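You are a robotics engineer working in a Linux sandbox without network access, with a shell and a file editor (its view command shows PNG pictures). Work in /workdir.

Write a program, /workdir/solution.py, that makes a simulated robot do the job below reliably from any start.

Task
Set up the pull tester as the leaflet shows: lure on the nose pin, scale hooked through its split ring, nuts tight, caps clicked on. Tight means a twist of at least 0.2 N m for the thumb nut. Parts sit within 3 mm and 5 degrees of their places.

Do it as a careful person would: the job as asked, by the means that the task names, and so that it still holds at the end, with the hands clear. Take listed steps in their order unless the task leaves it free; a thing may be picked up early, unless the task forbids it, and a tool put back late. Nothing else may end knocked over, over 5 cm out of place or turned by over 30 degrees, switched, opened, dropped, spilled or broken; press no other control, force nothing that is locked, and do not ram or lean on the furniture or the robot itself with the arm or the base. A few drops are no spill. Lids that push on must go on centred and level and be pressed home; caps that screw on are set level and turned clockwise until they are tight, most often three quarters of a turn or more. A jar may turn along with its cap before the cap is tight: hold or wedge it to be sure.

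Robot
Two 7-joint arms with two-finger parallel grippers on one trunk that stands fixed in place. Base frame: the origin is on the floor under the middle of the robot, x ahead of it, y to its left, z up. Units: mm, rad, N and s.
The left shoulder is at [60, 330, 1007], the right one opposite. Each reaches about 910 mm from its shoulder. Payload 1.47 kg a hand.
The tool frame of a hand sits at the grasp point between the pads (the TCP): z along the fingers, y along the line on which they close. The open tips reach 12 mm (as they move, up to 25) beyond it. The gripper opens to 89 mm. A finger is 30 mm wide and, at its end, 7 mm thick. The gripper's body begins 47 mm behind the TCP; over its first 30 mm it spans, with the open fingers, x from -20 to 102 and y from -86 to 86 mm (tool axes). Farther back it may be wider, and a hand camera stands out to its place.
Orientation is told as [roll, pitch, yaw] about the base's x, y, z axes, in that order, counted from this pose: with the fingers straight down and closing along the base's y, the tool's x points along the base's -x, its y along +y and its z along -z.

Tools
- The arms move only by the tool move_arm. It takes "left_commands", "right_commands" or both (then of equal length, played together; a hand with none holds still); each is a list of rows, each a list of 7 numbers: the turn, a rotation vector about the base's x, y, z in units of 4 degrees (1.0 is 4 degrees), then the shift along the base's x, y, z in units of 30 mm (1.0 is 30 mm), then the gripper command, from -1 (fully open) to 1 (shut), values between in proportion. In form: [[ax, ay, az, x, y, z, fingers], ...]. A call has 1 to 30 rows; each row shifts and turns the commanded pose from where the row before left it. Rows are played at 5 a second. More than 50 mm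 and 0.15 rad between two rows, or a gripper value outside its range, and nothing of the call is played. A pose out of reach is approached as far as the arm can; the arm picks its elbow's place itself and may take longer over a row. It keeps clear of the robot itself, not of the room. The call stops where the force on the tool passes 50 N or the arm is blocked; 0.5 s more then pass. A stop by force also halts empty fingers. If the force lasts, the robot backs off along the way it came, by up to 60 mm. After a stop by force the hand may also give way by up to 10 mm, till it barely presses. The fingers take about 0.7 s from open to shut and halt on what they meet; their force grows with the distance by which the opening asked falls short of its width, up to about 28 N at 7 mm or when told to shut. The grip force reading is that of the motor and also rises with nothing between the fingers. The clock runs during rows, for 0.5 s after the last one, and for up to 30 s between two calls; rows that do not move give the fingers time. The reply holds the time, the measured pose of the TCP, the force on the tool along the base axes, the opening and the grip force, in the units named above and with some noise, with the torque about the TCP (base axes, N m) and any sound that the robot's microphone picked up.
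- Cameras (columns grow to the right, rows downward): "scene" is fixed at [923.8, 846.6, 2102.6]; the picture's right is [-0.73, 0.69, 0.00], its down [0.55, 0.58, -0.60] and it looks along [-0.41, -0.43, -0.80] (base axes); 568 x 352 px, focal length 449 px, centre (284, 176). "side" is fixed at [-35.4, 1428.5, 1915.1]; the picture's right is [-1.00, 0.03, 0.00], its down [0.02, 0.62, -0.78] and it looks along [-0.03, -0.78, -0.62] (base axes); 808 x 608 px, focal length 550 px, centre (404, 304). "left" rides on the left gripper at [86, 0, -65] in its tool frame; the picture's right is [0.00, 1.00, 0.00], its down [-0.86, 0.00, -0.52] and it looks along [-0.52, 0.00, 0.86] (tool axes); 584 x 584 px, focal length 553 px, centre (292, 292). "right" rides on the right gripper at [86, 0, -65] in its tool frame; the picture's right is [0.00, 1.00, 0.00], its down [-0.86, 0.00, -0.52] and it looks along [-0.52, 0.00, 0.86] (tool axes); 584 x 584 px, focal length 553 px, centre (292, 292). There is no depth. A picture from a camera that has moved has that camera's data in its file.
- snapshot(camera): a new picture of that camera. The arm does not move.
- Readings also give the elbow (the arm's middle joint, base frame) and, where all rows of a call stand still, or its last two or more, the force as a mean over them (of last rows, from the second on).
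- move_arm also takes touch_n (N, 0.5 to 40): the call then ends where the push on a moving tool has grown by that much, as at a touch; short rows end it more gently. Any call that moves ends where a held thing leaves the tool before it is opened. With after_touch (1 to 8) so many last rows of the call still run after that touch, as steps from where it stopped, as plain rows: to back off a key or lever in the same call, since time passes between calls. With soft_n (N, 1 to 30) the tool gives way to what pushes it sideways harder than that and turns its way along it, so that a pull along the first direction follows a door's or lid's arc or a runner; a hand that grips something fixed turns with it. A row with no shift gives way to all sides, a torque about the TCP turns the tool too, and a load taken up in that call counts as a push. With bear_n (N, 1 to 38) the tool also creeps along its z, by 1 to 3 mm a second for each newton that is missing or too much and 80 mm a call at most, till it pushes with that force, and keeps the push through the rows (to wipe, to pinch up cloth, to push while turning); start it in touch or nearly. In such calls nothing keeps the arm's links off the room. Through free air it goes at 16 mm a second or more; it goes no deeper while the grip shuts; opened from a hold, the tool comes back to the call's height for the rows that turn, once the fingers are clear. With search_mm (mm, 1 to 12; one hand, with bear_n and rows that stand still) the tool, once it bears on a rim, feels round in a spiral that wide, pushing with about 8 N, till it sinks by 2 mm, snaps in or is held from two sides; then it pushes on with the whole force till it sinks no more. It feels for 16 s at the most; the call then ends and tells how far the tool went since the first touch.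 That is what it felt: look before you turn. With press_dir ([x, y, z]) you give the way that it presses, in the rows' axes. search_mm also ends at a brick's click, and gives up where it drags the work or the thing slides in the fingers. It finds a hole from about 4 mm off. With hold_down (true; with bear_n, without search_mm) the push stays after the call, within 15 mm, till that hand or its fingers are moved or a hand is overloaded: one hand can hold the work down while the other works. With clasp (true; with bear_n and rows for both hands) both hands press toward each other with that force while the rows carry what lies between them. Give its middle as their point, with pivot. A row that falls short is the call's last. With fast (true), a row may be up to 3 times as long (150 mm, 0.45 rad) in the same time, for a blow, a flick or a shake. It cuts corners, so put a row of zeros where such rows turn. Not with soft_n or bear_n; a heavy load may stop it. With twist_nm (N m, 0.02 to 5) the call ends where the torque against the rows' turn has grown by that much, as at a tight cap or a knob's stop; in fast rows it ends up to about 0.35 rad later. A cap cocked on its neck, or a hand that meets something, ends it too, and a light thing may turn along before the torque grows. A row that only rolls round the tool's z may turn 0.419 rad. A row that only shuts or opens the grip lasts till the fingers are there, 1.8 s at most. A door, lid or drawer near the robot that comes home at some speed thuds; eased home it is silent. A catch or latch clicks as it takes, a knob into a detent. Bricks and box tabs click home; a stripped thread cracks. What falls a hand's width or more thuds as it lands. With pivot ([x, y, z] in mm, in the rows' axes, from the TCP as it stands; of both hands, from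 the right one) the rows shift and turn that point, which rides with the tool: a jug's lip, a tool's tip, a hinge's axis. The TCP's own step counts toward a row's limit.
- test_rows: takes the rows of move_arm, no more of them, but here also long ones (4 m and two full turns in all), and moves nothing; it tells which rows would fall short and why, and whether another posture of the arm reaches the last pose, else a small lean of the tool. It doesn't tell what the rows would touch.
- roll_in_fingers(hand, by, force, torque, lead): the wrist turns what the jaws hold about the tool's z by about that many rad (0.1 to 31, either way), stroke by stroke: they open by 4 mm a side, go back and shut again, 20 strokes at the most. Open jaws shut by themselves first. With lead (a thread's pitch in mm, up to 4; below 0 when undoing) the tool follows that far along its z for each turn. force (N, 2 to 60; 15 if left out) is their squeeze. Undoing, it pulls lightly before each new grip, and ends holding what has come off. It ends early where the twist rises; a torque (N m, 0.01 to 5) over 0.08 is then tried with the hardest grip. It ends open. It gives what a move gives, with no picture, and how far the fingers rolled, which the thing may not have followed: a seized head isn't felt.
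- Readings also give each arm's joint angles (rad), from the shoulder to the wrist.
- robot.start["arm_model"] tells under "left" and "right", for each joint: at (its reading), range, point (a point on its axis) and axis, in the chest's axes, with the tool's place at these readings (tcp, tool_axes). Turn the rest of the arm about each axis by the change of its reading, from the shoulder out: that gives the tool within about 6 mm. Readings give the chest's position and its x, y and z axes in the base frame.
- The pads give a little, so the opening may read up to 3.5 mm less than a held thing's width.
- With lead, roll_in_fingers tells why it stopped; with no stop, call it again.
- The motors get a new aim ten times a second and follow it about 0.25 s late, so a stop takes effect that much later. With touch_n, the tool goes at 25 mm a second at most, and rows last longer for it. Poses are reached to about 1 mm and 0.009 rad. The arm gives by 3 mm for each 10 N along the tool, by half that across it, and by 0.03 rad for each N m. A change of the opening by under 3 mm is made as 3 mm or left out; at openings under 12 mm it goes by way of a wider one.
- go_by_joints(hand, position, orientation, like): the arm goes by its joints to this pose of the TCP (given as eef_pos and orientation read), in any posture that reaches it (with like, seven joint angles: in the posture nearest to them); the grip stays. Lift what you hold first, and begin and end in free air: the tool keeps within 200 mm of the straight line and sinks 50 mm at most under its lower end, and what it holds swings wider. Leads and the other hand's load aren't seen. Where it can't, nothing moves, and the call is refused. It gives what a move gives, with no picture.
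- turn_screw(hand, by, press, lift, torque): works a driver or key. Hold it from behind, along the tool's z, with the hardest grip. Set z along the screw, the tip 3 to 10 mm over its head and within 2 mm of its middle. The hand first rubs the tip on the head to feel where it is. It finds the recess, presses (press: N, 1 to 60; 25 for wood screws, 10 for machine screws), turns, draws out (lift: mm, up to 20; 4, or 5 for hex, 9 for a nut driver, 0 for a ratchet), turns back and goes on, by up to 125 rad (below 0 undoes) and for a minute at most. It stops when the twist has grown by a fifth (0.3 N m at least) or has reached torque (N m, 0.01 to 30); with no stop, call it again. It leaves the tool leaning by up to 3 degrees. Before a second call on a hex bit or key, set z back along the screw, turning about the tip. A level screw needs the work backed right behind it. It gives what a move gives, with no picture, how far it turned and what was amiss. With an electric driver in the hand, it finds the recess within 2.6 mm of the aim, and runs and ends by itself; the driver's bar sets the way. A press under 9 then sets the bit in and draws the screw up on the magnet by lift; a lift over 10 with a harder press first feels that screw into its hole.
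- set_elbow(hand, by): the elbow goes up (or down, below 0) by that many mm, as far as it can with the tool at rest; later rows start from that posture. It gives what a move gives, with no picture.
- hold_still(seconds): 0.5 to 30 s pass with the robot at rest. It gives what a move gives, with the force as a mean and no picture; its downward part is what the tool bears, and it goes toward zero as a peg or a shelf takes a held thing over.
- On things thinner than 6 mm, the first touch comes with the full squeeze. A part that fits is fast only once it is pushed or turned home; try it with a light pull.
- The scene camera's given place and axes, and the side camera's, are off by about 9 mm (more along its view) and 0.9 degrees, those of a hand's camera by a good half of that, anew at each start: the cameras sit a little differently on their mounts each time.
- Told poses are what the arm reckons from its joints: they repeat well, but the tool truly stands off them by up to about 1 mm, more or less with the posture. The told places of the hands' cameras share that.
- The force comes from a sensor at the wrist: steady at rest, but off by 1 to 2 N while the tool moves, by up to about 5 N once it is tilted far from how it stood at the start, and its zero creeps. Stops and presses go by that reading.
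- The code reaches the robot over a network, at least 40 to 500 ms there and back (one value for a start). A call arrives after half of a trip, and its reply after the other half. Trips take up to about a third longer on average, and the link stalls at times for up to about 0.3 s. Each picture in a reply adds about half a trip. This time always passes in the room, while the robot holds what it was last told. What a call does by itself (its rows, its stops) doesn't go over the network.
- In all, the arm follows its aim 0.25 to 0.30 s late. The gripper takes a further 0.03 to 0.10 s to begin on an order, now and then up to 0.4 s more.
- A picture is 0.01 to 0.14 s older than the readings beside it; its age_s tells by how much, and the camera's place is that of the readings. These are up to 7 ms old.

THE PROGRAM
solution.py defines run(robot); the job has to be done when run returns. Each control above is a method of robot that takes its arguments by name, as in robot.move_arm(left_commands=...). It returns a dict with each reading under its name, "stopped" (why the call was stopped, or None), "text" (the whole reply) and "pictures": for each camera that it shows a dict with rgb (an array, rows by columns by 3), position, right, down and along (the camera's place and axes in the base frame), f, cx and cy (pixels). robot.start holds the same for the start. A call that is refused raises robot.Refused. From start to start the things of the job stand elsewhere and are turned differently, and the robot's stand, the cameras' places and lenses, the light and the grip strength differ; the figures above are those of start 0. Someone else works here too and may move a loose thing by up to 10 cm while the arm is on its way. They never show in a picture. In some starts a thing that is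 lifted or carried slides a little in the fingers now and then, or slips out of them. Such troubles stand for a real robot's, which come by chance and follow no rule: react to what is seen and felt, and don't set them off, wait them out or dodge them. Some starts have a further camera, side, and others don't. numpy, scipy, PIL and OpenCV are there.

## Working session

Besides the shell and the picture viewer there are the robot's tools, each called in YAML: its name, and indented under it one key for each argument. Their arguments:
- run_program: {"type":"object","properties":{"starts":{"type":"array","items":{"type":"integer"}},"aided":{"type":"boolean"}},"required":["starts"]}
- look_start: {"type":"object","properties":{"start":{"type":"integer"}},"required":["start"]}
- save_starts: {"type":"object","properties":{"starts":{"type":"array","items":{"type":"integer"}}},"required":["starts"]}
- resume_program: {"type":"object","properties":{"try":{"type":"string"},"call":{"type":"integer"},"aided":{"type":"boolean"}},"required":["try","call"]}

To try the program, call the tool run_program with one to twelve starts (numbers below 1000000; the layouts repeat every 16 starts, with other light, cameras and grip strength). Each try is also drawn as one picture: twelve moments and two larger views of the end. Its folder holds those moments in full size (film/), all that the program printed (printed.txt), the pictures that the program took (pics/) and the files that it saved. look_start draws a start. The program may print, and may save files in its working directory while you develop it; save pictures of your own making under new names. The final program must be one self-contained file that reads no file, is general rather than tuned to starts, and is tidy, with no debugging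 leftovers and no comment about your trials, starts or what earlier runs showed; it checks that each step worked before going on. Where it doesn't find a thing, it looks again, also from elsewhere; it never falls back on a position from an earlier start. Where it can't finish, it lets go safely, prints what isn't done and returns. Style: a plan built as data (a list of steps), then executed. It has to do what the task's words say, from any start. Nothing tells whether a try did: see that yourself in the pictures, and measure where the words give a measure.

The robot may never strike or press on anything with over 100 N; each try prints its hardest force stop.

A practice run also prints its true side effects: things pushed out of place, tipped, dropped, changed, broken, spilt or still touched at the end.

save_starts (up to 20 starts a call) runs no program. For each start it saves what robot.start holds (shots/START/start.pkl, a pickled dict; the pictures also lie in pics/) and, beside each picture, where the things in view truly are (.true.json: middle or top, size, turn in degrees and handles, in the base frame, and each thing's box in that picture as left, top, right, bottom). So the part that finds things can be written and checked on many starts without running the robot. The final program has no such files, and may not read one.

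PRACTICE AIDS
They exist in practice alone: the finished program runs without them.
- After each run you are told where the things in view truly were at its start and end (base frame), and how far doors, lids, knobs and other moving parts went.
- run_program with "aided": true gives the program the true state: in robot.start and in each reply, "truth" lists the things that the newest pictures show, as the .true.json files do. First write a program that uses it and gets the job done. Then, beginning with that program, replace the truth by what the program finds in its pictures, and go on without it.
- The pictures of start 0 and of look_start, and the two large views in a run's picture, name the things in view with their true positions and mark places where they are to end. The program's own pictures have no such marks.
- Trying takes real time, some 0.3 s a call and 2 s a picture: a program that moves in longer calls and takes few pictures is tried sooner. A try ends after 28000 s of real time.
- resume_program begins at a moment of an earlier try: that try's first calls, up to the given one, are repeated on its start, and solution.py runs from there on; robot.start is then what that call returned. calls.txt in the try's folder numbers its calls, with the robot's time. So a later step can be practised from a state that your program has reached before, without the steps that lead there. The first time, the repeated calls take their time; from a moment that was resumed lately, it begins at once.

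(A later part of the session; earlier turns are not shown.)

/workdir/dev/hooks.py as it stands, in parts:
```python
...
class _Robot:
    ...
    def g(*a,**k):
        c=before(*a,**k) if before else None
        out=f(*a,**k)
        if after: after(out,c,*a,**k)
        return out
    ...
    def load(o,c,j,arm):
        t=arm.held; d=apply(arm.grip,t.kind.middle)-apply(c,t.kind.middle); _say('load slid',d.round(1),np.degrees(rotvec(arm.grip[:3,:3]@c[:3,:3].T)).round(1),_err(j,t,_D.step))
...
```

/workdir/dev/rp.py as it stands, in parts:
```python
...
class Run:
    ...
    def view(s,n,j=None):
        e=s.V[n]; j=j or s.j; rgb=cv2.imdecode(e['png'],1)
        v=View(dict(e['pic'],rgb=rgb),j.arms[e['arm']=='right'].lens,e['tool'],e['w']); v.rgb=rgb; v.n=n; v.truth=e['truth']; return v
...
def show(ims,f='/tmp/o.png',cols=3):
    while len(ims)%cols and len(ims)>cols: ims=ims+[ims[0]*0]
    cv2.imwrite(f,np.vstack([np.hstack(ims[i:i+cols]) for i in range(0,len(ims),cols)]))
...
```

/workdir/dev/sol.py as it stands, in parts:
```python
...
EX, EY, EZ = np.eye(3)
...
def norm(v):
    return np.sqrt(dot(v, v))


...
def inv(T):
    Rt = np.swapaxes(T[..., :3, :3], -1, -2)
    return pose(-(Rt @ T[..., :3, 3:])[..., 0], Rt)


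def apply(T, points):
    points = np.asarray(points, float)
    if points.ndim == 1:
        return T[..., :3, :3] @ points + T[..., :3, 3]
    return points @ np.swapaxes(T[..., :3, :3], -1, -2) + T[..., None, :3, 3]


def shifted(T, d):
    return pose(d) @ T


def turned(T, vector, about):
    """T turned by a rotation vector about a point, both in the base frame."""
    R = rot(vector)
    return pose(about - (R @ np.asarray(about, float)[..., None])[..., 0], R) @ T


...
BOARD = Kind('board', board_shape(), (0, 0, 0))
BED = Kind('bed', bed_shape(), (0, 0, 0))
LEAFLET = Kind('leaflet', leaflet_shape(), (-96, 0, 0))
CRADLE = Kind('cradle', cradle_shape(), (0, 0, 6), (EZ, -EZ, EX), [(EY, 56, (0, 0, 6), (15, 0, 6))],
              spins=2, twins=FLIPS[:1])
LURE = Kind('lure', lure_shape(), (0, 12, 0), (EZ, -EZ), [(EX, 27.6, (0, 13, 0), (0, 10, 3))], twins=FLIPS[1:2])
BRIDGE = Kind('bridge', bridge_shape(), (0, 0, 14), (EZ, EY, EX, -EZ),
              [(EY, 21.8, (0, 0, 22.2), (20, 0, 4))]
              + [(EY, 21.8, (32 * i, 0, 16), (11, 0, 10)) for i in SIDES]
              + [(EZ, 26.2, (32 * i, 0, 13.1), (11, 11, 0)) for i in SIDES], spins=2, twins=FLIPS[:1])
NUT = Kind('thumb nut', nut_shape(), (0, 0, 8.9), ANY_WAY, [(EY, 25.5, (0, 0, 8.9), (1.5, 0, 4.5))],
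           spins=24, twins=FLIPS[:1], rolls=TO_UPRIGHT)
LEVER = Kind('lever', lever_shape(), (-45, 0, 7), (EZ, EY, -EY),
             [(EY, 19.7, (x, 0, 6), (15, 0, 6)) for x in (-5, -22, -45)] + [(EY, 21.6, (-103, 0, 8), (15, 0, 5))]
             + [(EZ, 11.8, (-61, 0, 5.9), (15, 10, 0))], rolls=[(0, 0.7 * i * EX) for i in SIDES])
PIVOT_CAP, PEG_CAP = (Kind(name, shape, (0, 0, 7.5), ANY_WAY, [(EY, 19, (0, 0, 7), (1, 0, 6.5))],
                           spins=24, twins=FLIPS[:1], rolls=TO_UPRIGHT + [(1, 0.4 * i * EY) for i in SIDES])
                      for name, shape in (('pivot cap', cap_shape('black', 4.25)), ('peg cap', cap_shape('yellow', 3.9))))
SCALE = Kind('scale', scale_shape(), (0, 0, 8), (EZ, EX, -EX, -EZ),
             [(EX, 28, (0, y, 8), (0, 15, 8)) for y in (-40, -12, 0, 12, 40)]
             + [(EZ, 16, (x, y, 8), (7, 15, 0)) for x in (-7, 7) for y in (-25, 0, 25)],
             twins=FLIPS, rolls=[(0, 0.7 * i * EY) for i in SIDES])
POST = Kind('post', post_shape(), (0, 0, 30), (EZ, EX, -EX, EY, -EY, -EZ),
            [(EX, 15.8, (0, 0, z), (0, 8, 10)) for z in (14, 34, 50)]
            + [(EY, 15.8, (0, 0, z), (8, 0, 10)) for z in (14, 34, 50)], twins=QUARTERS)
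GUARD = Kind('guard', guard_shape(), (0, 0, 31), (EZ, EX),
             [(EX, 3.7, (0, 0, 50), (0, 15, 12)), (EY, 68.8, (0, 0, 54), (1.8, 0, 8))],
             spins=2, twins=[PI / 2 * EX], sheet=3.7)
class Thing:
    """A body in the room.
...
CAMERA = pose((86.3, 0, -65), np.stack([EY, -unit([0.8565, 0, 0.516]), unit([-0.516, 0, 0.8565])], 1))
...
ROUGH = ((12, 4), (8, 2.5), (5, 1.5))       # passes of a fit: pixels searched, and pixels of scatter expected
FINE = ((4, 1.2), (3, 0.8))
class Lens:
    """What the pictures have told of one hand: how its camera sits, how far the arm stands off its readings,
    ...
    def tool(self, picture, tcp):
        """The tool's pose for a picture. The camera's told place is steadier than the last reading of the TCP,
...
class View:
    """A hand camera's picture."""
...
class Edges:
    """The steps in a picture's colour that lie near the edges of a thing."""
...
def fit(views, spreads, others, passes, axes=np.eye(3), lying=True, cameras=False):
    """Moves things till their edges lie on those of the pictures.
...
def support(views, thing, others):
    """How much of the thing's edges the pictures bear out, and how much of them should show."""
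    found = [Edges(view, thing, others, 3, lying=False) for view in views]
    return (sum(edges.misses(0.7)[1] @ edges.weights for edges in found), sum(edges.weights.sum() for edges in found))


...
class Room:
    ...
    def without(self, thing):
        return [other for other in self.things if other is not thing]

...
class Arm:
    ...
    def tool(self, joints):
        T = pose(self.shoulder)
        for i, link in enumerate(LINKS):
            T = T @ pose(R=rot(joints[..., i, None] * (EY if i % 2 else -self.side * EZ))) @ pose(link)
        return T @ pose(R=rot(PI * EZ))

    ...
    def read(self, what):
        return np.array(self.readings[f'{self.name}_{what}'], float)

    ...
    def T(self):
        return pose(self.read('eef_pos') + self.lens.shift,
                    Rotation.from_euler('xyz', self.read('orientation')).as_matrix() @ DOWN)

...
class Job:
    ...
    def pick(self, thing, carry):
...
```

```bash
cd /workdir && cat src/a_geom.py src/b2_hand.py
```

```text
import collections
import functools
import itertools
import math
import operator

import cv2
import numpy as np
from scipy.spatial import ConvexHull
from scipy.spatial.transform import Rotation

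# ---------------------------------------------------------------------------
# Poses: 4 x 4 matrices, mm and rad
# ---------------------------------------------------------------------------

EX, EY, EZ = np.eye(3)
PI = math.pi


def dot(a, b):
    return np.einsum('...i,...i', a, b)


def norm(v):
    return np.sqrt(dot(v, v))


def unit(v):
    return v / np.maximum(norm(v), 1e-12)[..., None]


def rot(vector):
    vector = np.array(vector, float)
    return Rotation.from_rotvec(vector.reshape(-1, 3)).as_matrix().reshape(vector.shape + (3,))


def rotvec(R):
    return Rotation.from_matrix(R).as_rotvec()


def pose(p=(0, 0, 0), R=np.eye(3)):
    p, R = np.asarray(p, float), np.asarray(R, float)
    T = np.zeros(np.broadcast_shapes(p.shape[:-1], R.shape[:-2]) + (4, 4))
    T[..., :3, :3], T[..., :3, 3], T[..., 3, 3] = R, p, 1
    return T


def inv(T):
    Rt = np.swapaxes(T[..., :3, :3], -1, -2)
    return pose(-(Rt @ T[..., :3, 3:])[..., 0], Rt)


def apply(T, points):
    points = np.asarray(points, float)
    if points.ndim == 1:
        return T[..., :3, :3] @ points + T[..., :3, 3]
    return points @ np.swapaxes(T[..., :3, :3], -1, -2) + T[..., None, :3, 3]


def shifted(T, d):
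    return pose(d) @ T


def turned(T, vector, about):
    """T turned by a rotation vector about a point, both in the base frame."""
    R = rot(vector)
    return pose(about - (R @ np.asarray(about, float)[..., None])[..., 0], R) @ T


def stepped(T, step):
    """T moved by six numbers in its own axes: a shift, then a rotation vector."""
    step = np.asarray(step, float)
    return T @ pose(step[..., :3], rot(step[..., 3:]))


def offset(A, B):
    """The six numbers with which stepped() takes A to B."""
    D = inv(A) @ B
    return np.concatenate([D[..., :3, 3], rotvec(D[..., :3, :3])], -1)


def swing(a, b):
    """The shortest rotation vector that takes direction a to direction b."""
    axis = np.cross(a, b)
    if norm(axis) < 1e-9:
        axis = np.cross(a, EX if abs(a[0]) < 0.9 else EY)
    return unit(axis) * math.acos(np.clip(unit(a) @ unit(b), -1, 1))


def thinned(points, cell):
    """One of the points for each cube of that size."""
    return points[np.unique(np.floor(points / cell), axis=0, return_index=True)[1]]


def wrap(angle):
    return (angle + PI) % (2 * PI) - PI


# ---------------------------------------------------------------------------
# Shapes: convex solids, with the edges and the surface that a camera sees
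# ---------------------------------------------------------------------------

class Shape:
    """A rigid body, built up by box(), lathe(), wire() and hole()."""

    def __init__(self, step=2.0):
        self.step = step
        self.solids = []      # corners, planes
        self.creases = []     # point, tangent, both faces' normals, weight
        self.rounds = []      # centre, two half axes, axis, taper, weight
        self.patches = []     # (point, normal, area), colour
        self.holes = []

    def spread(self, length, least=1, step=None):
        n = max(least, int(length / (step or self.step) + 0.61))
        return (np.arange(n) + 0.5) / n

    def solid(self, corners):
        planes = ConvexHull(corners).equations
        planes = planes[np.unique(planes.round(3) + 0.0, axis=0, return_index=True)[1]]
        self.solids.append((np.array(corners, float), planes))

    def box(self, xs, ys, zs, colour, weight=1.0, bevel=0.0):
        low, high = np.sort(np.array([xs, ys, zs], float), axis=1).T
        size, mid, axes = high - low, (high + low) / 2, np.eye(3)
        self.solid(list(itertools.product(*zip(low, high))))
        for i in range(3):
            j, k = (i + 1) % 3, (i + 2) % 3
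            for a, b in itertools.product((-1, 1), repeat=2):
                line = mid + axes[j] * a * (size[j] / 2 - bevel) + axes[k] * b * (size[k] / 2 - bevel)
                for t in self.spread(size[i] - 2 - 2 * bevel) - 0.5:
                    p = line + axes[i] * t * (size[i] - 2 - 2 * bevel)
                    if bevel:
                        self.rounds.append([*p, *axes[j] * bevel, *axes[k] * bevel, *axes[i], 0, weight])
                    else:
                        self.creases.append([*p, *axes[i], *axes[j] * a, *axes[k] * b, weight])
            us, vs = (self.spread(size[m], 1, 2 * self.step) - 0.5 for m in (j, k))
            for a, u, v in itertools.product((-1, 1), us, vs):
                p = mid + size * (axes[i] * a / 2 + axes[j] * u + axes[k] * v)
                self.patches.append(([*p, *axes[i] * a, size[j] * size[k] / len(us) / len(vs)], colour))
        return self

    def lathe(self, centre, profile, colour, axes=np.eye(3), weight=1.0, rims=(0, -1)):
        """A convex body of revolution; profile lists (height, radius) upward along axes[2]."""
        profile, centre = np.array(profile, float), np.array(centre, float)
        u, v, w = np.array(axes, float)
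        sides = np.arange(12) * PI / 6
        self.solid([centre + w * h + r * (u * math.cos(a) + v * math.sin(a))
                    for h, r in profile for a in sides])
        closed = np.vstack([[profile[0, 0], 0], profile, [profile[-1, 0], 0]])
        slopes = np.diff(closed, axis=0)

        def normal(i, a):
            return unit(slopes[i, 0] * (u / (u @ u) * math.cos(a) + v / (v @ v) * math.sin(a))
                        - slopes[i, 1] * w)

        for i, (dh, dr) in enumerate(slopes):
            length = math.hypot(dh, dr)
            if dh > 0:
                for h, r in closed[i] + self.spread(length)[:, None] * slopes[i]:
                    self.rounds.append([*centre + w * h, *u * r, *v * r, *w, dr / dh / r, weight])
            ts = self.spread(length, 1, 1.5 * self.step)
            for h, r in closed[i] + ts[:, None] * slopes[i]:
                turns = 2 * PI * self.spread(2 * PI * r, 4, 2 * self.step)
                for a in turns:
                    p = centre + w * h + r * (u * math.cos(a) + v * math.sin(a))
                    area = length / len(ts) * PI * r * (norm(u) + norm(v)) / len(turns)
                    self.patches.append(([*p, *normal(i, a), area], colour))
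        for i in np.array(rims, int) % len(profile):
            h, r = profile[i]
            for a in 2 * PI * self.spread(2 * PI * r, 10):
                p = centre + w * h + r * (u * math.cos(a) + v * math.sin(a))
                self.creases.append([*p, *unit(v * math.cos(a) - u * math.sin(a)),
                                     *normal(i, a), *normal(i + 1, a), weight])
        return self

    def tent(self, depth, width, height, colour):
        """A folded sheet standing along y; only the foot of its -x face is drawn in detail."""
        self.solid([(x, y, z) for y in (-width, width) for x, z in ((-depth, 0), (0, height), (depth, 0))])
        up = unit([depth, 0, height])
        out, foot, slope = np.cross(up, EY), -depth * EX, math.hypot(depth, height)
        for y in (2 * self.spread(2 * width) - 1) * width:
            self.creases.append([*foot + y * EY + 2 * up, *EY, *out, *out, 1])
        for s in self.spread(slope) * slope:
            self.creases += [[*foot + y * EY + s * up, *up, *out, *out, 1] for y in (-width, width)]
            for y in (2 * self.spread(2 * width) - 1) * width:
                self.patches.append(([*foot + y * EY + s * up, *out, self.step ** 2], colour))
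        return self

    def paint(self, where, colour):
        self.patches = [(patch, colour if where(patch) else old) for patch, old in self.patches]

    def stress(self, where, weight):
        self.creases = [[*crease[:-1], weight] if where(crease) else crease for crease in self.creases]

    def wire(self, points, radius, weight=1.0):
        points = np.array(points, float)
            R = rot(swing(EZ, b - a)).T
            for t in self.spread(norm(b - a)):
                self.rounds.append([*a + t * (b - a), *R[0] * radius, *R[1] * radius, *R[2], 0, weight])
        return self

    def ring(self, centre, radius, thickness, weight=1.0):
        turns = np.linspace(0, 2 * PI, 25)
        return self.wire([np.add(centre, radius * np.array([math.cos(a), math.sin(a), 0]))
                          for a in turns], thickness / 2, weight)

    def hole(self, centre, radius, up=1, weight=1.5):
        self.holes.append((np.array(centre, float), radius))
        for a in 2 * PI * self.spread(2 * PI * radius, 14):
            out = np.array([math.cos(a), math.sin(a), 0])
            self.creases.append([*centre + radius * out, *np.cross(EZ, out), *EZ * up, *EZ * up, weight])
        return self

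    def depth(self, points):
        """Each point's distance from each solid, below zero inside it."""
        return np.maximum.reduceat(points @ self.planes[:, :3].T + self.planes[:, 3], self.firsts, axis=-1)

    def done(self):
        """Drops what lies buried between the solids, and packs the rest into arrays."""
        self.planes = np.vstack([planes for _, planes in self.solids])
        self.firsts = np.cumsum([0] + [len(planes) for _, planes in self.solids[:-1]])

        def buried(points):
            return self.depth(points).min(-1) < 0

        creases = np.array(self.creases).reshape(-1, 13)
        p, one, two = creases[:, :3], creases[:, 6:9] * 0.1, creases[:, 9:12] * 0.1
        a, b, outside = buried(p + one - two), buried(p - one + two), buried(p + one + two)
        creases[outside, 12] *= 0.1
        self.creases = creases[(norm(one - two) == 0) | ~((a & b) | ((a | b) & ~outside))]
        self.rounds = np.array(self.rounds).reshape(-1, 14)
        self.to_round = np.linalg.inv(self.rounds[:, 3:12].reshape(-1, 3, 3))
        patches = np.array([patch for patch, _ in self.patches])
        colours = np.array([colour for _, colour in self.patches], object)
        for centre, radius in self.holes:
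            colours[norm(patches[:, :3] - centre) < radius * 0.8] = 'any'
        free = ~buried(patches[:, :3] + 0.6 * patches[:, 3:6])
        self.patches, self.colours = patches[free], colours[free]
        self.points = np.vstack([corners for corners, _ in self.solids] + [self.rounds[:, :3]])
        self.hull = self.points[ConvexHull(self.points).vertices]
        self.radius = norm(self.hull).max()
        self.cloud = np.vstack([self.points, self.creases[:, :3], self.patches[:, :3]])
        self.skin = np.vstack([thinned(self.hull, 5), thinned(self.cloud, 14)])
        return self

    def hides(self, eye, points):
        """Which points the shape hides from the eye, all in its own frame."""
        height = points @ self.planes[:, :3].T + self.planes[:, 3] + 0.15
        rate = unit(eye - points) @ self.planes[:, :3].T
        cross = -height / np.where(np.abs(rate) < 1e-9, 1e-9, rate)
        enter = np.maximum.reduceat(np.where(rate < -1e-9, cross, 0.5), self.firsts, axis=1)
        leave = np.minimum.reduceat(np.where(rate < -1e-9, 1e9, cross), self.firsts, axis=1)
        return ((leave > np.maximum(enter, 0.5)) & (enter < norm(eye - points)[:, None])).any(1)

    def edges(self, eye):
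        """Points, tangents and weights of the edges that may show; eye in the shape's frame."""
        c, r = self.creases, self.rounds
        rays = unit(eye - c[:, :3])
        facing = np.stack([(c[:, 6:9] * rays).sum(1), (c[:, 9:12] * rays).sum(1)])
        flat = dot(c[:, 6:9], c[:, 9:12]) > 0.99
        shown = np.clip((facing.max(0) - 0.08) / np.where(flat, 0.35, 0.04), 0, 1)
        points, tangents, weights = [c[:, :3]], [c[:, 3:6]], [c[:, 12] * shown]
        local = np.einsum('ni,nij->nj', eye - r[:, :3], self.to_round)
        cosine = (1 + r[:, 12] * local[:, 2]) / np.hypot(local[:, 0], local[:, 1])
        for side in (-1, 1):
            a = np.arctan2(local[:, 1], local[:, 0]) + side * np.arccos(np.clip(cosine, -1, 1))
            out = r[:, 3:6] * np.cos(a)[:, None] + r[:, 6:9] * np.sin(a)[:, None]
            points.append(r[:, :3] + out)
            tangents.append(unit(r[:, 9:12] + r[:, 12:13] * out))
            weights.append(r[:, 13] * (np.abs(cosine) < 0.97))
        return np.vstack(points), np.vstack(tangents), np.concatenate(weights)


# ---------------------------------------------------------------------------
# The hand and the arm's geometry
# ---------------------------------------------------------------------------

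WIDEST = 89.0


def fingertip(opening):
    """How far the fingers end beyond the TCP; they swing on links 55 mm long."""
    return np.sqrt(55 ** 2 - (opening / 2 - 9) ** 2) - 30


def finger_boxes(closed, opened):
    """The room that the +y finger takes between two openings, as x, y and z ranges in the tool's frame."""
    near, far = closed / 2, opened / 2
    tip = max(fingertip(closed), fingertip(opened))
    return np.array([[(-15, 15), (near, far + 6.3), (tip - 47, tip)],
                     [(-9, 9), (near + 6, far + 12.3), (tip - 50, tip - 11.5)],
                     [(-14, 14), (near + 2, far + 18), (-55, tip - 43)],
                     [(-8, 8), (near + 15, far + 30), (-80, tip - 52)],
                     [(-8, 8), (near + 30, far + 51), (-90, tip - 62)]])


@functools.cache
def finger_shape(opening):
    s = Shape(20)
    for xs, ys, zs in finger_boxes(opening - 0.8, opening + 1.5)[:4]:
        for i in SIDES:
            s.box(xs * 1.05, ys * i, zs + 0.8, 'black')
    return s.done()


BODY_BOXES = np.array([[(-22, 32), (-53, 53), (-100, -47)], [(-37, 37), (-53, 53), (-165, -100)],
                       [(-56, -28), (-19, 19), (-124, -84)], [(72, 112), (-17, 17), (-105, -64)],
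                       [(30, 80), (-6, 6), (-135, -90)], [(-55, 55), (-55, 55), (-300, -165)]])


def hand_boxes(closed, opened):
    """The four boxes of the fingers' ends, then those of the rest of the hand."""
    return np.array([box * [[1], [i], [1]] for box in finger_boxes(closed, opened) for i in SIDES] + list(BODY_BOXES))


def box_points(boxes, step):
    s = Shape(step)
    for box in boxes:
        s.box(*box, 'black')
    return s.done().cloud


@functools.cache
def hand_points(closed, opened):
    """Points on the fingers' ends, and points on the rest of the hand."""
    boxes = hand_boxes(closed, opened)
    return box_points(boxes[:4], 4), np.vstack([box_points(boxes[4:-1], 13), box_points(boxes[-1:], 25)])


@functools.cache
def hand_outline(closed=WIDEST, opened=WIDEST):
    """The corners of the hand."""
    return np.array([corner for box in hand_boxes(closed, opened) for corner in itertools.product(*box)])
```

```bash
cd /workdir && grep -n -A32 "===== guard" runs/015_start26/mylog.txt | cut -c1-170 | head -50;  grep -n -A32 "===== guard" runs/015_start22/mylog.txt | cut -c1-170 | head -50; ls -la /tmp/gh.pkl
```

```text
119:605 1098s 157c  ===== guard
120-613 1109s 158c  bed moved [0.02 0.69 0.01 0.16] now [ 704.99 -154.44  764.34]
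121-613 1109s 159c  refit guard at [ 570.2 -304.   780.5] tilt 0.0 /0 err [ 0.2 -0.  -0.5] dyaw 0 moved 0.9
122-613 1109s 159c  carry right w 3.7 lean -0>0 tip [ 0. -0. 38.] last
123-626 1134s 161c  bed moved [ 0.52 -0.32 -0.01 -0.13] now [ 705.52 -154.75  764.33]
124-626 1134s 161c  load slid [ 0.2 -0.2 -0.3] [-0.1  0.   0.5] off [-0.6  0.5 54.7] [ 0.  -0.1 -0.4]
125-630 1141s 162c  load slid [-0. -0. -0.] [ 0.1 -0.3  0.1] off [ 0.1 -4.3 47.3] [ 5. -0.  0.]
126-632 1143s 162c  load slid [ 0.3 -0.   0.1] [ 0.  -0.1 -0. ] off [-0.5 -4.1 53.9] [4.8 0.  0. ]
127-634 1145s 162c  load slid [0.2 0.  0.1] [-0. -0.  0.] off [ 0.9 -0.5 51.3] [-0.2 -0.3 -0.1]
128-638 1151s 163c  load slid [-0.  -0.1 -0. ] [ 0.1 -0.2  0. ] off [ 2.5 -6.2 47.6] [ 3.9 -0.3  0. ]
129-640 1153s 163c  load slid [0.1 0.  0. ] [-0.  -0.1  0. ] off [ 1.5 -6.4 50.5] [ 3.3 -0.  -0. ]
130-641 1155s 163c  SETBACK the guard does not go into its place
131-646 1167s 164c  load slid [-0.   0.1  0.3] [-0.3 -0.3 -0.2] off [ -99.4 -171.5   -9. ] [-0.3 -0.3  0.4]
132-647 1169s 164c  SETBACK something lies where the guard was to be set down
133-658 1183s 166c  bed moved [0.25 0.69 0.11 0.3 ] now [ 705.4  -154.27  764.44]
134-658 1183s 166c  refit guard at [ 570.2 -303.7  781.3] tilt 0.1 /0 err [0.2 0.3 0.3] dyaw 1 moved 8.7
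135-658 1183s 166c   ===== left post
136-665 1192s 168c   bed moved [-0.19 -0.75 -0.45 -0.36] now [ 705.22 -155.03  763.99]
137-665 1192s 171c   refit post at [669.2 -96.2 793.8] tilt 0.0 /0 err [ 0.2  0.8 -0.2] dyaw 0 moved 0.7
138-665 1192s 171c   sits? off [ 0.1 -0.4 -0.2] [0.  0.  0.1]
139-665 1192s 171c   ===== right post
140-672 1203s 175c   refit post at [ 669.  -169.7  793.7] tilt 0.0 /0 err [ 0.   1.3 -0.3] dyaw 0 moved 0.6
141-672 1203s 175c   sits? off [-0.2  0.4 -0.3] [-0.  0.  0.]
142-680 1215s 176c  bed moved [ 0.43  0.28  0.2  -0.26] now [ 705.62 -154.4   764.22]
143-680 1215s 177c  refit guard at [ 569.9 -303.5  781.3] tilt 0.1 /0 err [-0.1  0.5  0.3] dyaw 1 moved 0.4
144-680 1215s 177c  carry right w 3.7 lean -10>-10 tip [ 0.  11.5 42.3] last
145-684 1224s 178c  confirm True [ 0.3  0.8 -0.2]
146-689 1236s 179c    > stopped (right hand): the held thing left the tool; the commanded pose is now the measured one
147-689 1236s 179c  SETBACK the guard slipped out of the fingers
148-698 1248s 180c  bed moved [-0.08 -0.56 -0.    0.24] now [ 705.54 -154.96  764.22]
149-698 1248s 181c  LOST guard [ 640. -217.  888.]
150-701 1253s 184c  refit guard at [ 554.3 -227.2  784.2] tilt 90.2 /90 err [0.3 0.8 0.2] dyaw 0 moved 135.6
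151-707 1263s 185c  bed moved [ 0.67  1.28 -0.05  0.18] now [ 706.21 -153.68  764.17]
140:621 1077s 160c  ===== guard
141-628 1088s 161c  bed moved [ 0.19  1.21 -0.11  0.34] now [705.56 -54.23 763.94]
142-628 1088s 162c  refit guard at [ 570.2 -203.8  780.3] tilt 0.1 /0 err [ 0.2  0.2 -0.7] dyaw 0 moved 0.7
143-628 1088s 163c  carry right w 3.7 lean -0>0 tip [  0. -10.  38.] last
144-632 1098s 163c  confirm True [ 0.4 -1.1 -0. ]
145-640 1114s 164c  bed moved [-0.13 -1.6  -0.08 -0.26] now [705.43 -55.83 763.86]
146-640 1114s 164c  load slid [0.2 0.1 0.1] [ 0.  -0.2 -0.2] off [ 0.4  1.5 54.2] [-0.3  0.   0.4]
147-644 1123s 165c  load slid [ 0.5 -0.1  0.1] [ 0.3 -0.3 -0.2] off [0.  1.8 5.8] [-0.1  0.4 -0.1]
148-646 1127s 166c  load slid [0.2 0.2 0.1] [-0.3 -0.2  0. ] off [ 0.1  0.2 53.8] [-0.7  0.  -0.1]
149-650 1133s 166c  load slid [0.2 0.  0.1] [-0.  -0.2 -0. ] off [-0.8  5.6 45.9] [-2.2 -0.1  0.2]
150-652 1135s 167c  load slid [0.1 0.  0. ] [-0.  -0.2  0. ] off [-1.2  5.3 51.3] [-2.1 -0.  -0. ]
151-654 1137s 167c  load slid [0.3 0.  0.1] [-0.1 -0.1 -0. ] off [-0.   0.9 51. ] [-0.1 -0.1  0. ]
152-658 1144s 168c  load slid [ 0.3 -0.1  0. ] [ 0.1 -0.1  0.1] off [ 1.1  6.1 46. ] [-2.3 -0.1 -0.3]
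153-659 1145s 168c  SETBACK the guard does not go into its place
154-664 1157s 168c  load slid [-0.1  0.3  0.5] [-0.2 -0.2 -0.2] off [ -99.5 -170.1   -8.6] [-0.1  0.2  0.5]
155-665 1159s 168c  SETBACK something lies where the guard was to be set down
156-675 1171s 170c  bed moved [-0.12 -0.16 -0.01  0.25] now [705.14 -55.92 763.53]
157-675 1171s 171c  refit guard at [ 570.3 -199.9  780.2] tilt 0.0 /0 err [ 0.3 -0.9 -0.8] dyaw 1 moved 10.3
158-675 1171s 171c   ===== left post
159-681 1179s 173c   bed moved [ 0.91 -0.46  0.54 -0.24] now [706.05 -56.37 764.06]
160-681 1179s 175c   refit post at [670.1   2.1 794. ] tilt 0.0 /0 err [ 1.1 -0.9 -0. ] dyaw -0 moved 0.6
161-681 1179s 175c   sits? off [ 0.1 -0.8 -0.1] [ 0.  -0.  -0.1]
162-681 1179s 175c   ===== right post
163-687 1188s 179c   refit post at [670.2 -71.1 793.1] tilt 0.0 /0 err [ 0.2 -0.1 -0.9] dyaw 0 moved 0.5
164-687 1188s 179c   sits? off [ 0.3  0.5 -0.7] [-0.  -0.   0.2]
165-693 1197s 181c  bed moved [-0.59  0.46 -0.06  0.23] now [705.28 -55.79 763.79]
166-693 1197s 181c  refit guard at [ 570.6 -199.5  779.6] tilt 0.1 /0 err [ 0.6 -0.5 -1.4] dyaw 0 moved 0.7
167-693 1197s 182c  carry right w 3.7 lean 0>-0 tip [  0. -10.  38.] last
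168-705 1222s 183c  bed moved [ 0.05 -0.6  -0.07 -0.2 ] now [705.34 -56.39 763.73]
169-705 1222s 183c  load slid [ 0.4 -0.3 -0.1] [-0.3 -0.5  0.3] off [-0.1  0.5 54. ] [ 0.7  0.3 -0.2]
170-710 1232s 184c  load slid [ 0.2  0.1 -0.2] [-0.3  0.1  0.3] off [-0.1  0.6 -0.7] [-0.1  0.4 -0.1]
171-719 1244s 186c  refit guard at [669.8 -34.  808.3] tilt 0.0 /0 err [-0.2  0.  -0.7] dyaw -0 moved 0.4
172-719 1244s 186c  sits? off [-0.1  0.7 -0.4] [-0.   0.   0.5]
-rw-r--r-- 1 agent agent 58501337 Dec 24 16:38 /tmp/gh.pkl
```

```bash
cd /workdir && ./dev/x 500 <<'EOF'
import pickle
G=pickle.load(open('/tmp/gh.pkl','rb'))
print(len(G)); print([(g[0],g[1]) for g in G]); print(G[0][2].keys(), G[0][5][:1])
ims=[]
for run,n in (('015_start26',626),('015_start26',630),('015_start26',634),('015_start22',646),('015_start22',650),('015_start22',654)):
    r=Run(run); e,j,V,th=r.load('hand',n)
    v=V[0]; im=v.rgb[:,:,::-1].copy()
    E=Edges(v,th,j.room.without(th),3,False)
    for p in E.pixels: cv2.circle(im,(int(p[0]),int(p[1])),1,(0,255,0),-1)
    ims.append(im[100:584,142:442]); print(run,n,cmp(th))
show(ims,cols=6)
EOF
```

```text
57
[('014_start13', 407), ('014_start13', 411), ('014_start13', 413), ('014_start13', 418), ('014_start13', 420), ('014_start13', 424), ('014_start13', 426), ('014_start13', 430), ('014_start13', 436), ('014_start13', 480), ('014_start13', 485), ('014_start33', 716), ('014_start33', 721), ('014_start34', 752), ('014_start34', 757), ('014_start35', 853), ('014_start35', 858), ('014_start41', 664), ('014_start41', 669), ('015_start22', 640), ('015_start22', 644), ('015_start22', 646), ('015_start22', 650), ('015_start22', 652), ('015_start22', 654), ('015_start22', 658), ('015_start22', 664), ('015_start22', 705), ('015_start22', 710), ('015_start26', 626), ('015_start26',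 630), ('015_start26', 632), ('015_start26', 634), ('015_start26', 638), ('015_start26', 640), ('015_start26', 646), ('015_start26', 742), ('015_start26', 747), ('015_start31', 728), ('015_start31', 732), ('015_start31', 734), ('015_start31', 738), ('015_start31', 740), ('015_start31', 745), ('015_start31', 747), ('015_start31', 751), ('015_start31', 757), ('015_start31', 798), ('015_start31', 803), ('015_start37', 632), ('015_start37', 637), ('015_start40', 697), ('015_start40', 702), ('015_start45', 665), ('015_start45', 670), ('015_start48', 627), ('015_start48', 632)]
dict_keys(['T', 'rgb', 'f', 'c', 'lens', 'hand']) [{'name': 'amber guard', 'centre': [669.0, -37.0, 859.0], 'size': [69.0, 4.0, 62.0], 'yaw': 90.0, 'tilt': 4, 'foot_top_z': [826.0, 892.0]}]
015_start26 626 guard at [ 669.2 -132.4  863.8] tilt 0.1 /0 err [ 0.2  0.6 -1.2] dyaw 0
015_start26 630 guard at [ 669.8 -136.8  856.6] tilt 5.3 /5 err [-0.2  0.2  4.6] dyaw -1 BAD
015_start26 634 guard at [ 670.2 -132.8  860.3] tilt 0.2 /0 err [-0.8  1.2  4.3] dyaw -1 BAD
015_start22 646 guard at [669.  -33.9 862.4] tilt 0.6 /5 err [-0.   2.1  3.4] dyaw 0 BAD
015_start22 650 guard at [668.9 -28.3 854.7] tilt 1.9 /6 err [-0.1  2.7  2.7] dyaw 0 BAD
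015_start22 654 guard at [669.8 -33.2 859.2] tilt 0.1 /3 err [-0.2  2.8  3.2] dyaw 0 BAD
```

View /tmp/o.png

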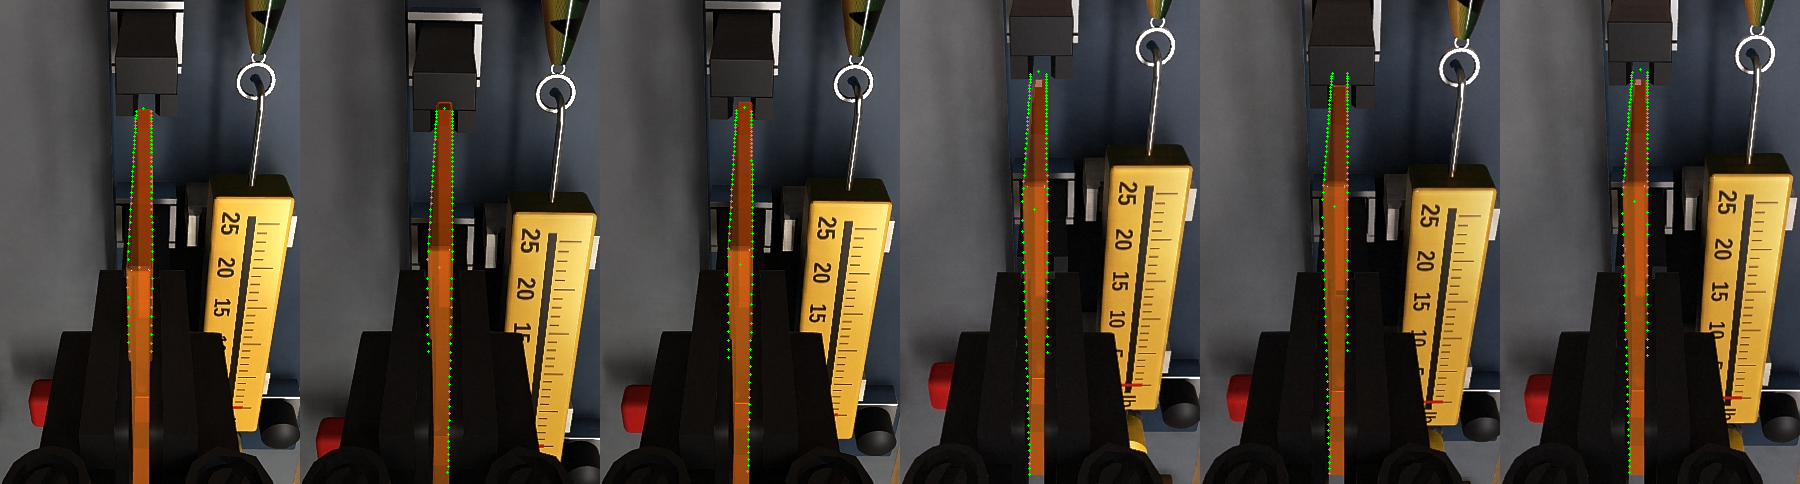

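```bash
cd /workdir && ./dev/x 580 <<'EOF'
import pickle,time
G=pickle.load(open('/tmp/gh.pkl','rb'))
KN={k.name:k for k in (BOARD,BED,LEAFLET,CRADLE,LURE,BRIDGE,NUT,LEVER,PIVOT_CAP,PEG_CAP,SCALE,POST,GUARD)}
def mk(g):
    d=g[2]; L=Lens(); L.mount,L.shift=d['lens']
    v=View(dict(rgb=d['rgb'],f=d['f'],cx=d['c'][0]+.5,cy=d['c'][1]+.5),L,d['T']@inv(CAMERA),4); v.hand=d['hand']
    return v,Thing(GUARD,g[3].copy()),[Thing(KN[k],T) for k,T in g[4]],g[5]
def err(T,truth):
    t=[t for t in truth if t['name']=='amber guard'][0]
    tilt=np.degrees(np.arccos(abs(T[2,2]))); tt=min(t['tilt'],180-t['tilt'])
    return norm(apply(T,GUARD.middle)-t['centre']),abs(tilt-tt)
def fih(view,thing,others,starts,margin=.1):
    axes, pads = view.tool[:3, :3], apply(view.tool, 16 * EZ)
    roll=0.008
    def fitted(T, spreads, passes):
        guess = Thing(thing.kind, T)
        fit([view], {guess: spreads}, others, passes, axes, lying=False)
        borne, due = support([view], guess, others)
        return borne / (due + 15), due, guess.T
    share, due, still = fitted(thing.T, [0.5, 0.3, 0.5, roll, 0.01, roll], ROUGH[2:] + FINE)
    slid = max((fitted(shifted(turned(thing.T, axes @ (0, turn, 0), pads), axes @ (x, 0, z)),
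                       [1.5, 0.4, 1.5, roll, 0.03, roll], ROUGH + FINE) for x, z, turn in starts),key=operator.itemgetter(0))
    return share,still,slid[0],slid[2]
S0=np.vstack([np.zeros(3), np.diag([4, 4, 0.15]), -np.diag([4, 4, 0.15])])
base=GUARD.shape.creases.copy()
for w in (1,8,16):
    c=base.copy(); c[np.abs(c[:,3])>.9,12]=w; GUARD.shape.creases=c
    print('w',w); tot=[]
    for g in G:
        v,th,o,tr=mk(g); e0=err(th.T,tr)
        a,still,b,slid=fih(v,th,o,S0)
        e1,e2=err(still,tr),err(slid,tr); pick=e2 if b>a+.1 else e1
        tot.append(pick)
        if w>1 and (e0[0]>2 or pick[0]>2 or e0[1]>2.5): print(g[0],g[1],'was %.1f/%.0f'%e0,'still %.2f %.1f/%.0f'%(a,*e1),'slid %.2f %.1f/%.0f'%(b,*e2))
    tot=np.array(tot); print(tot.mean(0),(tot[:,0]>2).sum())
EOF
```

```text
w 1Traceback (most recent call last):
  File "/tmp/xcJs0.py", line 33, in <module>
    a,still,b,slid=fih(v,th,o,S0)
                   ~~~^^^^^^^^^^^
  File "/tmp/xcJs0.py", line 22, in fih
    share, due, still = fitted(thing.T, [0.5, 0.3, 0.5, roll, 0.01, roll], ROUGH[2:] + FINE)
                        ~~~~~~^^^^^^^^^^^^^^^^^^^^^^^^^^^^^^^^^^^^^^^^^^^^^^^^^^^^^^^^^^^^^^
  File "/tmp/xcJs0.py", line 19, in fitted
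    fit([view], {guess: spreads}, others, passes, axes, lying=False)
    ~~~^^^^^^^^^^^^^^^^^^^^^^^^^^^^^^^^^^^^^^^^^^^^^^^^^^^^^^^^^^^^^
  File "/workdir/dev/sol.py", line 672, in fit
    found = [Edges(view, thing, others, reach, lying) for view in views for thing in spreads]
             ~~~~~^^^^^^^^^^^^^^^^^^^^^^^^^^^^^^^^^^^
  File "/workdir/dev/sol.py", line 618, in __init__
    keep = keep[~view.hidden(placed[keep], [thing] + [other for other in others if other is not thing])]
                 ~~~~~~~~~~~^^^^^^^^^^^^^^^^^^^^^^^^^^^^^^^^^^^^^^^^^^^^^^^^^^^^^^^^^^^^^^^^^^^^^^^^^^^
  File "/workdir/dev/sol.py", line 592, in hidden
    near = np.flatnonzero((rays @ toward) ** 2 > toward @ toward - shape.radius ** 2)
                                                                   ^^^^^^^^^^^^
AttributeError: 'int' object has no attribute 'radius'
```

```bash
cd /workdir && cat > /tmp/gh.py <<'EOF'
import pickle,time
G=pickle.load(open('/tmp/gh.pkl','rb'))
KN={k.name:k for k in (BOARD,BED,LEAFLET,CRADLE,LURE,BRIDGE,NUT,LEVER,PIVOT_CAP,PEG_CAP,SCALE,POST,GUARD)}
def mk(g):
    d=g[2]; L=Lens(); L.mount,L.shift=d['lens']
    v=View(dict(rgb=d['rgb'],f=d['f'],cx=d['c'][0]+.5,cy=d['c'][1]+.5),L,d['T']@inv(CAMERA),d['hand'])
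    return v,Thing(GUARD,g[3].copy()),[Thing(KN[k],T) for k,T in g[4]],g[5]
def err(T,truth):
    t=[t for t in truth if t['name']=='amber guard'][0]
    tilt=np.degrees(np.arccos(min(1,abs(T[2,2])))); tt=min(t['tilt'],180-t['tilt'])
    return norm(apply(T,GUARD.middle)-t['centre']),abs(tilt-tt)
def fih(view,thing,others,starts,margin=.1):
    axes, pads = view.tool[:3, :3], apply(view.tool, 16 * EZ)
    roll=0.008
    def fitted(T, spreads, passes):
        guess = Thing(thing.kind, T)
        fit([view], {guess: spreads}, others, passes, axes, lying=False)
        borne, due = support([view], guess, others)
        return borne / (due + 15), due, guess.T
    share, due, still = fitted(thing.T, [0.5, 0.3, 0.5, roll, 0.01, roll], ROUGH[2:] + FINE)
    slid = max((fitted(shifted(turned(thing.T, axes @ (0, turn, 0), pads), axes @ (x, 0, z)),
                       [1.5, 0.4, 1.5, roll, 0.03, roll], ROUGH + FINE) for x, z, turn in starts),key=operator.itemgetter(0))
    return share,still,slid[0],slid[2]
S0=np.vstack([np.zeros(3), np.diag([4, 4, 0.15]), -np.diag([4, 4, 0.15])])
base=GUARD.shape.creases.copy()
EOF
./dev/x 580 <<'EOF'
exec(open('/tmp/gh.py').read())
for w in (1,8,20):
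    c=base.copy(); c[np.abs(c[:,3])>.9,12]=w; GUARD.shape.creases=c
    print('w',w); tot=[]
    for g in G:
        v,th,o,tr=mk(g); e0=err(th.T,tr)
        a,still,b,slid=fih(v,th,o,S0)
        e1,e2=err(still,tr),err(slid,tr); pick=e2 if b>a+.1 else e1
        tot.append(pick)
        if w>1 and (e0[0]>2 or pick[0]>2 or e0[1]>2.5): print(g[0],g[1],'was %.1f/%.0f'%e0,'still %.2f %.1f/%.0f'%(a,*e1),'slid %.2f %.1f/%.0f'%(b,*e2))
    tot=np.array(tot); print(tot.mean(0),(tot[:,0]>2).sum())
EOF
```

```text
w 1
[2.71 1.58] 32
w 8
014_start13 407 was 4.8/4 still 0.50 4.7/3 slid 0.55 4.9/3
014_start13 411 was 4.0/2 still 0.50 4.0/3 slid 0.57 3.4/2
014_start13 413 was 4.2/3 still 0.51 4.1/3 slid 0.58 4.1/0
014_start13 418 was 4.1/3 still 0.48 4.0/3 slid 0.57 3.6/3
014_start13 420 was 4.1/2 still 0.51 4.0/2 slid 0.57 4.4/0
014_start13 424 was 4.5/2 still 0.50 4.4/1 slid 0.56 1.4/0
014_start13 426 was 4.0/1 still 0.51 4.0/2 slid 0.57 4.6/1
014_start13 430 was 4.4/2 still 0.50 4.5/2 slid 0.56 2.2/1
014_start13 436 was 4.7/0 still 0.46 4.7/0 slid 0.53 4.2/1
014_start13 480 was 2.1/0 still 0.56 1.5/1 slid 0.57 3.2/2
014_start41 669 was 1.8/0 still 0.49 2.4/0 slid 0.52 4.8/1
015_start22 640 was 3.6/5 still 0.53 3.7/5 slid 0.65 4.4/3
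015_start22 644 was 4.3/4 still 0.57 4.5/4 slid 0.60 4.5/3
015_start22 646 was 4.0/4 still 0.56 4.1/4 slid 0.65 4.7/3
015_start22 650 was 3.8/4 still 0.56 3.9/4 slid 0.65 3.9/2
015_start22 652 was 3.6/4 still 0.57 3.5/4 slid 0.63 1.4/2
015_start22 654 was 4.3/3 still 0.58 4.6/3 slid 0.65 4.3/3
015_start22 658 was 4.0/4 still 0.56 4.2/4 slid 0.64 3.6/2
015_start22 664 was 7.2/6 still 0.54 6.8/6 slid 0.67 4.3/1
015_start26 630 was 4.6/0 still 0.61 4.7/0 slid 0.66 2.7/1
015_start26 632 was 4.1/0 still 0.57 4.1/0 slid 0.68 4.1/1
015_start26 634 was 4.5/0 still 0.57 4.5/0 slid 0.67 4.6/1
015_start26 638 was 4.2/0 still 0.61 4.2/0 slid 0.66 4.2/0
015_start26 640 was 4.6/1 still 0.57 4.6/1 slid 0.67 2.3/1
015_start26 646 was 9.4/1 still 0.50 9.0/0 slid 0.63 4.9/0
015_start31 728 was 3.3/3 still 0.45 2.7/2 slid 0.52 1.0/1
015_start31 732 was 3.0/4 still 0.48 2.9/4 slid 0.49 1.2/2
015_start31 734 was 2.7/4 still 0.45 2.5/4 slid 0.53 1.4/1
015_start31 738 was 1.8/4 still 0.48 1.9/4 slid 0.49 4.6/2
015_start31 740 was 2.3/3 still 0.48 2.3/3 slid 0.54 3.4/3
015_start31 745 was 2.4/3 still 0.45 2.4/3 slid 0.46 2.9/2
015_start31 747 was 2.0/3 still 0.47 2.4/2 slid 0.55 2.7/2
015_start31 751 was 2.6/3 still 0.54 2.6/3 slid 0.54 1.7/2
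015_start31 757 was 2.3/3 still 0.47 2.2/2 slid 0.53 1.5/1
[2.61 1.49] 32
w 20
014_start13 407 was 4.8/4 still 0.42 4.6/3 slid 0.57 4.9/3
014_start13 411 was 4.0/2 still 0.44 4.0/3 slid 0.59 3.2/2
014_start13 413 was 4.2/3 still 0.44 4.1/3 slid 0.58 5.3/3
014_start13 418 was 4.1/3 still 0.44 4.0/2 slid 0.59 2.9/2
014_start13 420 was 4.1/2 still 0.46 4.1/2 slid 0.57 4.4/0
014_start13 424 was 4.5/2 still 0.45 4.4/1 slid 0.59 1.5/0
014_start13 426 was 4.0/1 still 0.48 4.1/1 slid 0.56 4.5/1
014_start13 430 was 4.4/2 still 0.44 4.5/2 slid 0.58 2.3/1
014_start13 436 was 4.7/0 still 0.39 4.7/0 slid 0.54 1.8/0
014_start13 480 was 2.1/0 still 0.56 1.5/1 slid 0.59 5.2/2
014_start41 664 was 1.8/0 still 0.49 1.8/0 slid 0.59 3.2/2
014_start41 669 was 1.8/0 still 0.50 2.3/0 slid 0.52 4.6/1
015_start22 640 was 3.6/5 still 0.44 3.7/5 slid 0.65 4.3/3
015_start22 644 was 4.3/4 still 0.50 4.5/4 slid 0.60 4.6/2
015_start22 646 was 4.0/4 still 0.47 4.1/4 slid 0.63 5.0/3
015_start22 650 was 3.8/4 still 0.51 3.9/4 slid 0.65 3.7/2
015_start22 652 was 3.6/4 still 0.52 3.4/4 slid 0.62 3.7/1
015_start22 654 was 4.3/3 still 0.51 4.6/3 slid 0.66 4.2/3
015_start22 658 was 4.0/4 still 0.51 4.2/4 slid 0.65 3.2/2
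015_start22 664 was 7.2/6 still 0.49 6.8/6 slid 0.68 4.3/1
015_start26 630 was 4.6/0 still 0.58 4.7/0 slid 0.67 4.4/1
015_start26 632 was 4.1/0 still 0.48 4.1/0 slid 0.69 4.1/1
015_start26 634 was 4.5/0 still 0.48 4.5/0 slid 0.66 3.1/0
015_start26 638 was 4.2/0 still 0.58 4.2/0 slid 0.66 4.1/0
015_start26 640 was 4.6/1 still 0.48 4.6/1 slid 0.67 2.2/1
015_start26 646 was 9.4/1 still 0.42 9.0/0 slid 0.63 4.9/0
015_start31 728 was 3.3/3 still 0.45 2.8/2 slid 0.58 0.9/1
015_start31 732 was 3.0/4 still 0.54 2.9/4 slid 0.54 1.7/2
015_start31 734 was 2.7/4 still 0.44 2.5/4 slid 0.57 1.6/2
015_start31 738 was 1.8/4 still 0.54 1.9/4 slid 0.55 1.5/3
015_start31 740 was 2.3/3 still 0.47 2.4/3 slid 0.59 0.8/0
015_start31 745 was 2.4/3 still 0.51 2.4/3 slid 0.53 2.5/2
015_start31 747 was 2.0/3 still 0.50 2.4/2 slid 0.60 2.7/2
015_start31 751 was 2.6/3 still 0.57 2.6/3 slid 0.58 4.0/3
015_start31 757 was 2.3/3 still 0.46 2.2/2 slid 0.58 1.4/1
015_start45 670 was 1.2/0 still 0.52 0.8/0 slid 0.64 3.5/2
[2.38 1.22] 28
```

```bash
cd /workdir && python3 -m pyflakes dev/sol.py 2>&1 | head; awk 'length>120 {print FILENAME": "FNR": "length}' src/*.py; grep -n -E "\.through|\.afloat|\.seen\b|\.resting|\.found\b|\.odds|\.borne|\.merit" src/*.py | cut -c1-160; python3 - <<'EOF'
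import re,collections
s=open('/workdir/dev/sol.py').read()
names=set(re.findall(r'def (\w+)',s))|set(re.findall(r'^([A-Z_]+)\b',s,re.M))|set(re.findall(r'self\.(\w+)',s))|set(re.findall(r'class (\w+)',s))
for n in sorted(names):
    if len(re.findall(r'\b'+n+r'\b',s))<2: print('once',n)
EOF
cat dev/ed.py; cat dev/build.py
```

```text
python3.13: No module named pyflakes
src/b_parts.py: 170: 122
src/d_search.py: 16: 123
src/d_search.py: 44: 121
src/d_search.py: 46: 122
src/d_search.py: 208: 122
src/d_search.py: 259: 121
src/d_search.py: 316: 121
src/e_arm.py: 57: 122
src/f_plan.py: 64: 123
src/f_plan.py: 175: 122
src/g_job.py: 27: 124
src/g_job.py: 96: 121
src/g_job.py: 413: 121
src/d_search.py:344:        thing.through = sum(self.seen_through(thing, view) for view in views) / max(due, 1)
src/d_search.py:345:        borne -= 2 * thing.through * due
src/d_search.py:346:        odds, area, thing.seen = self.weigh(thing.T)
src/d_search.py:349:        thing.odds, thing.borne, thing.resting, thing.afloat = odds, borne / max(due, 40), resting, afloat
src/d_search.py:350:        thing.merit = (((1 + 0.06 * resting) * borne - 0.33 * due) / max(len(views), 1) + 0.015 * odds * area
src/d_search.py:362:        if best.odds > 0 and best.borne > 0.15:
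src/d_search.py:363:            if self.kind.leaning(best.T) > 0.04 or best.borne < CONVINCING:
src/d_search.py:366:                best = self.best_of([thing.T @ twin for twin in self.kind.twins], [thing.resting], thing, best)
src/d_search.py:371:        return thing.odds > min(0.3, 1.8 - 4 * thing.borne) and thing.borne > self.least
src/d_search.py:383:            if any(thing.borne > CONVINCING and thing.odds > 0.7 for thing in found):
src/g_job.py:170:        self.found = found
once run
def sub(f,a,b):
    f='/workdir/src/'+f+'.py'; s=open(f).read(); assert s.count(a)==1,(f,s.count(a),a); open(f,'w').write(s.replace(a,b))
def between(f,a,b,new):
    f='/workdir/src/'+f+'.py'; s=open(f).read(); assert s.count(a)==1,(f,s.count(a),a); i=s.index(a); j=s.index(b,i+1) if b else len(s); open(f,'w').write(s[:i]+new+s[j:])
import glob,sys
src=''.join(open(f).read() for f in [f'/workdir/src/{n}.py' for n in 'a_geom b_parts b2_hand c_vision d_search e_arm f_plan g_job'.split()] if glob.glob(f))
open('/workdir/dev/sol.py','w').write(src)
```

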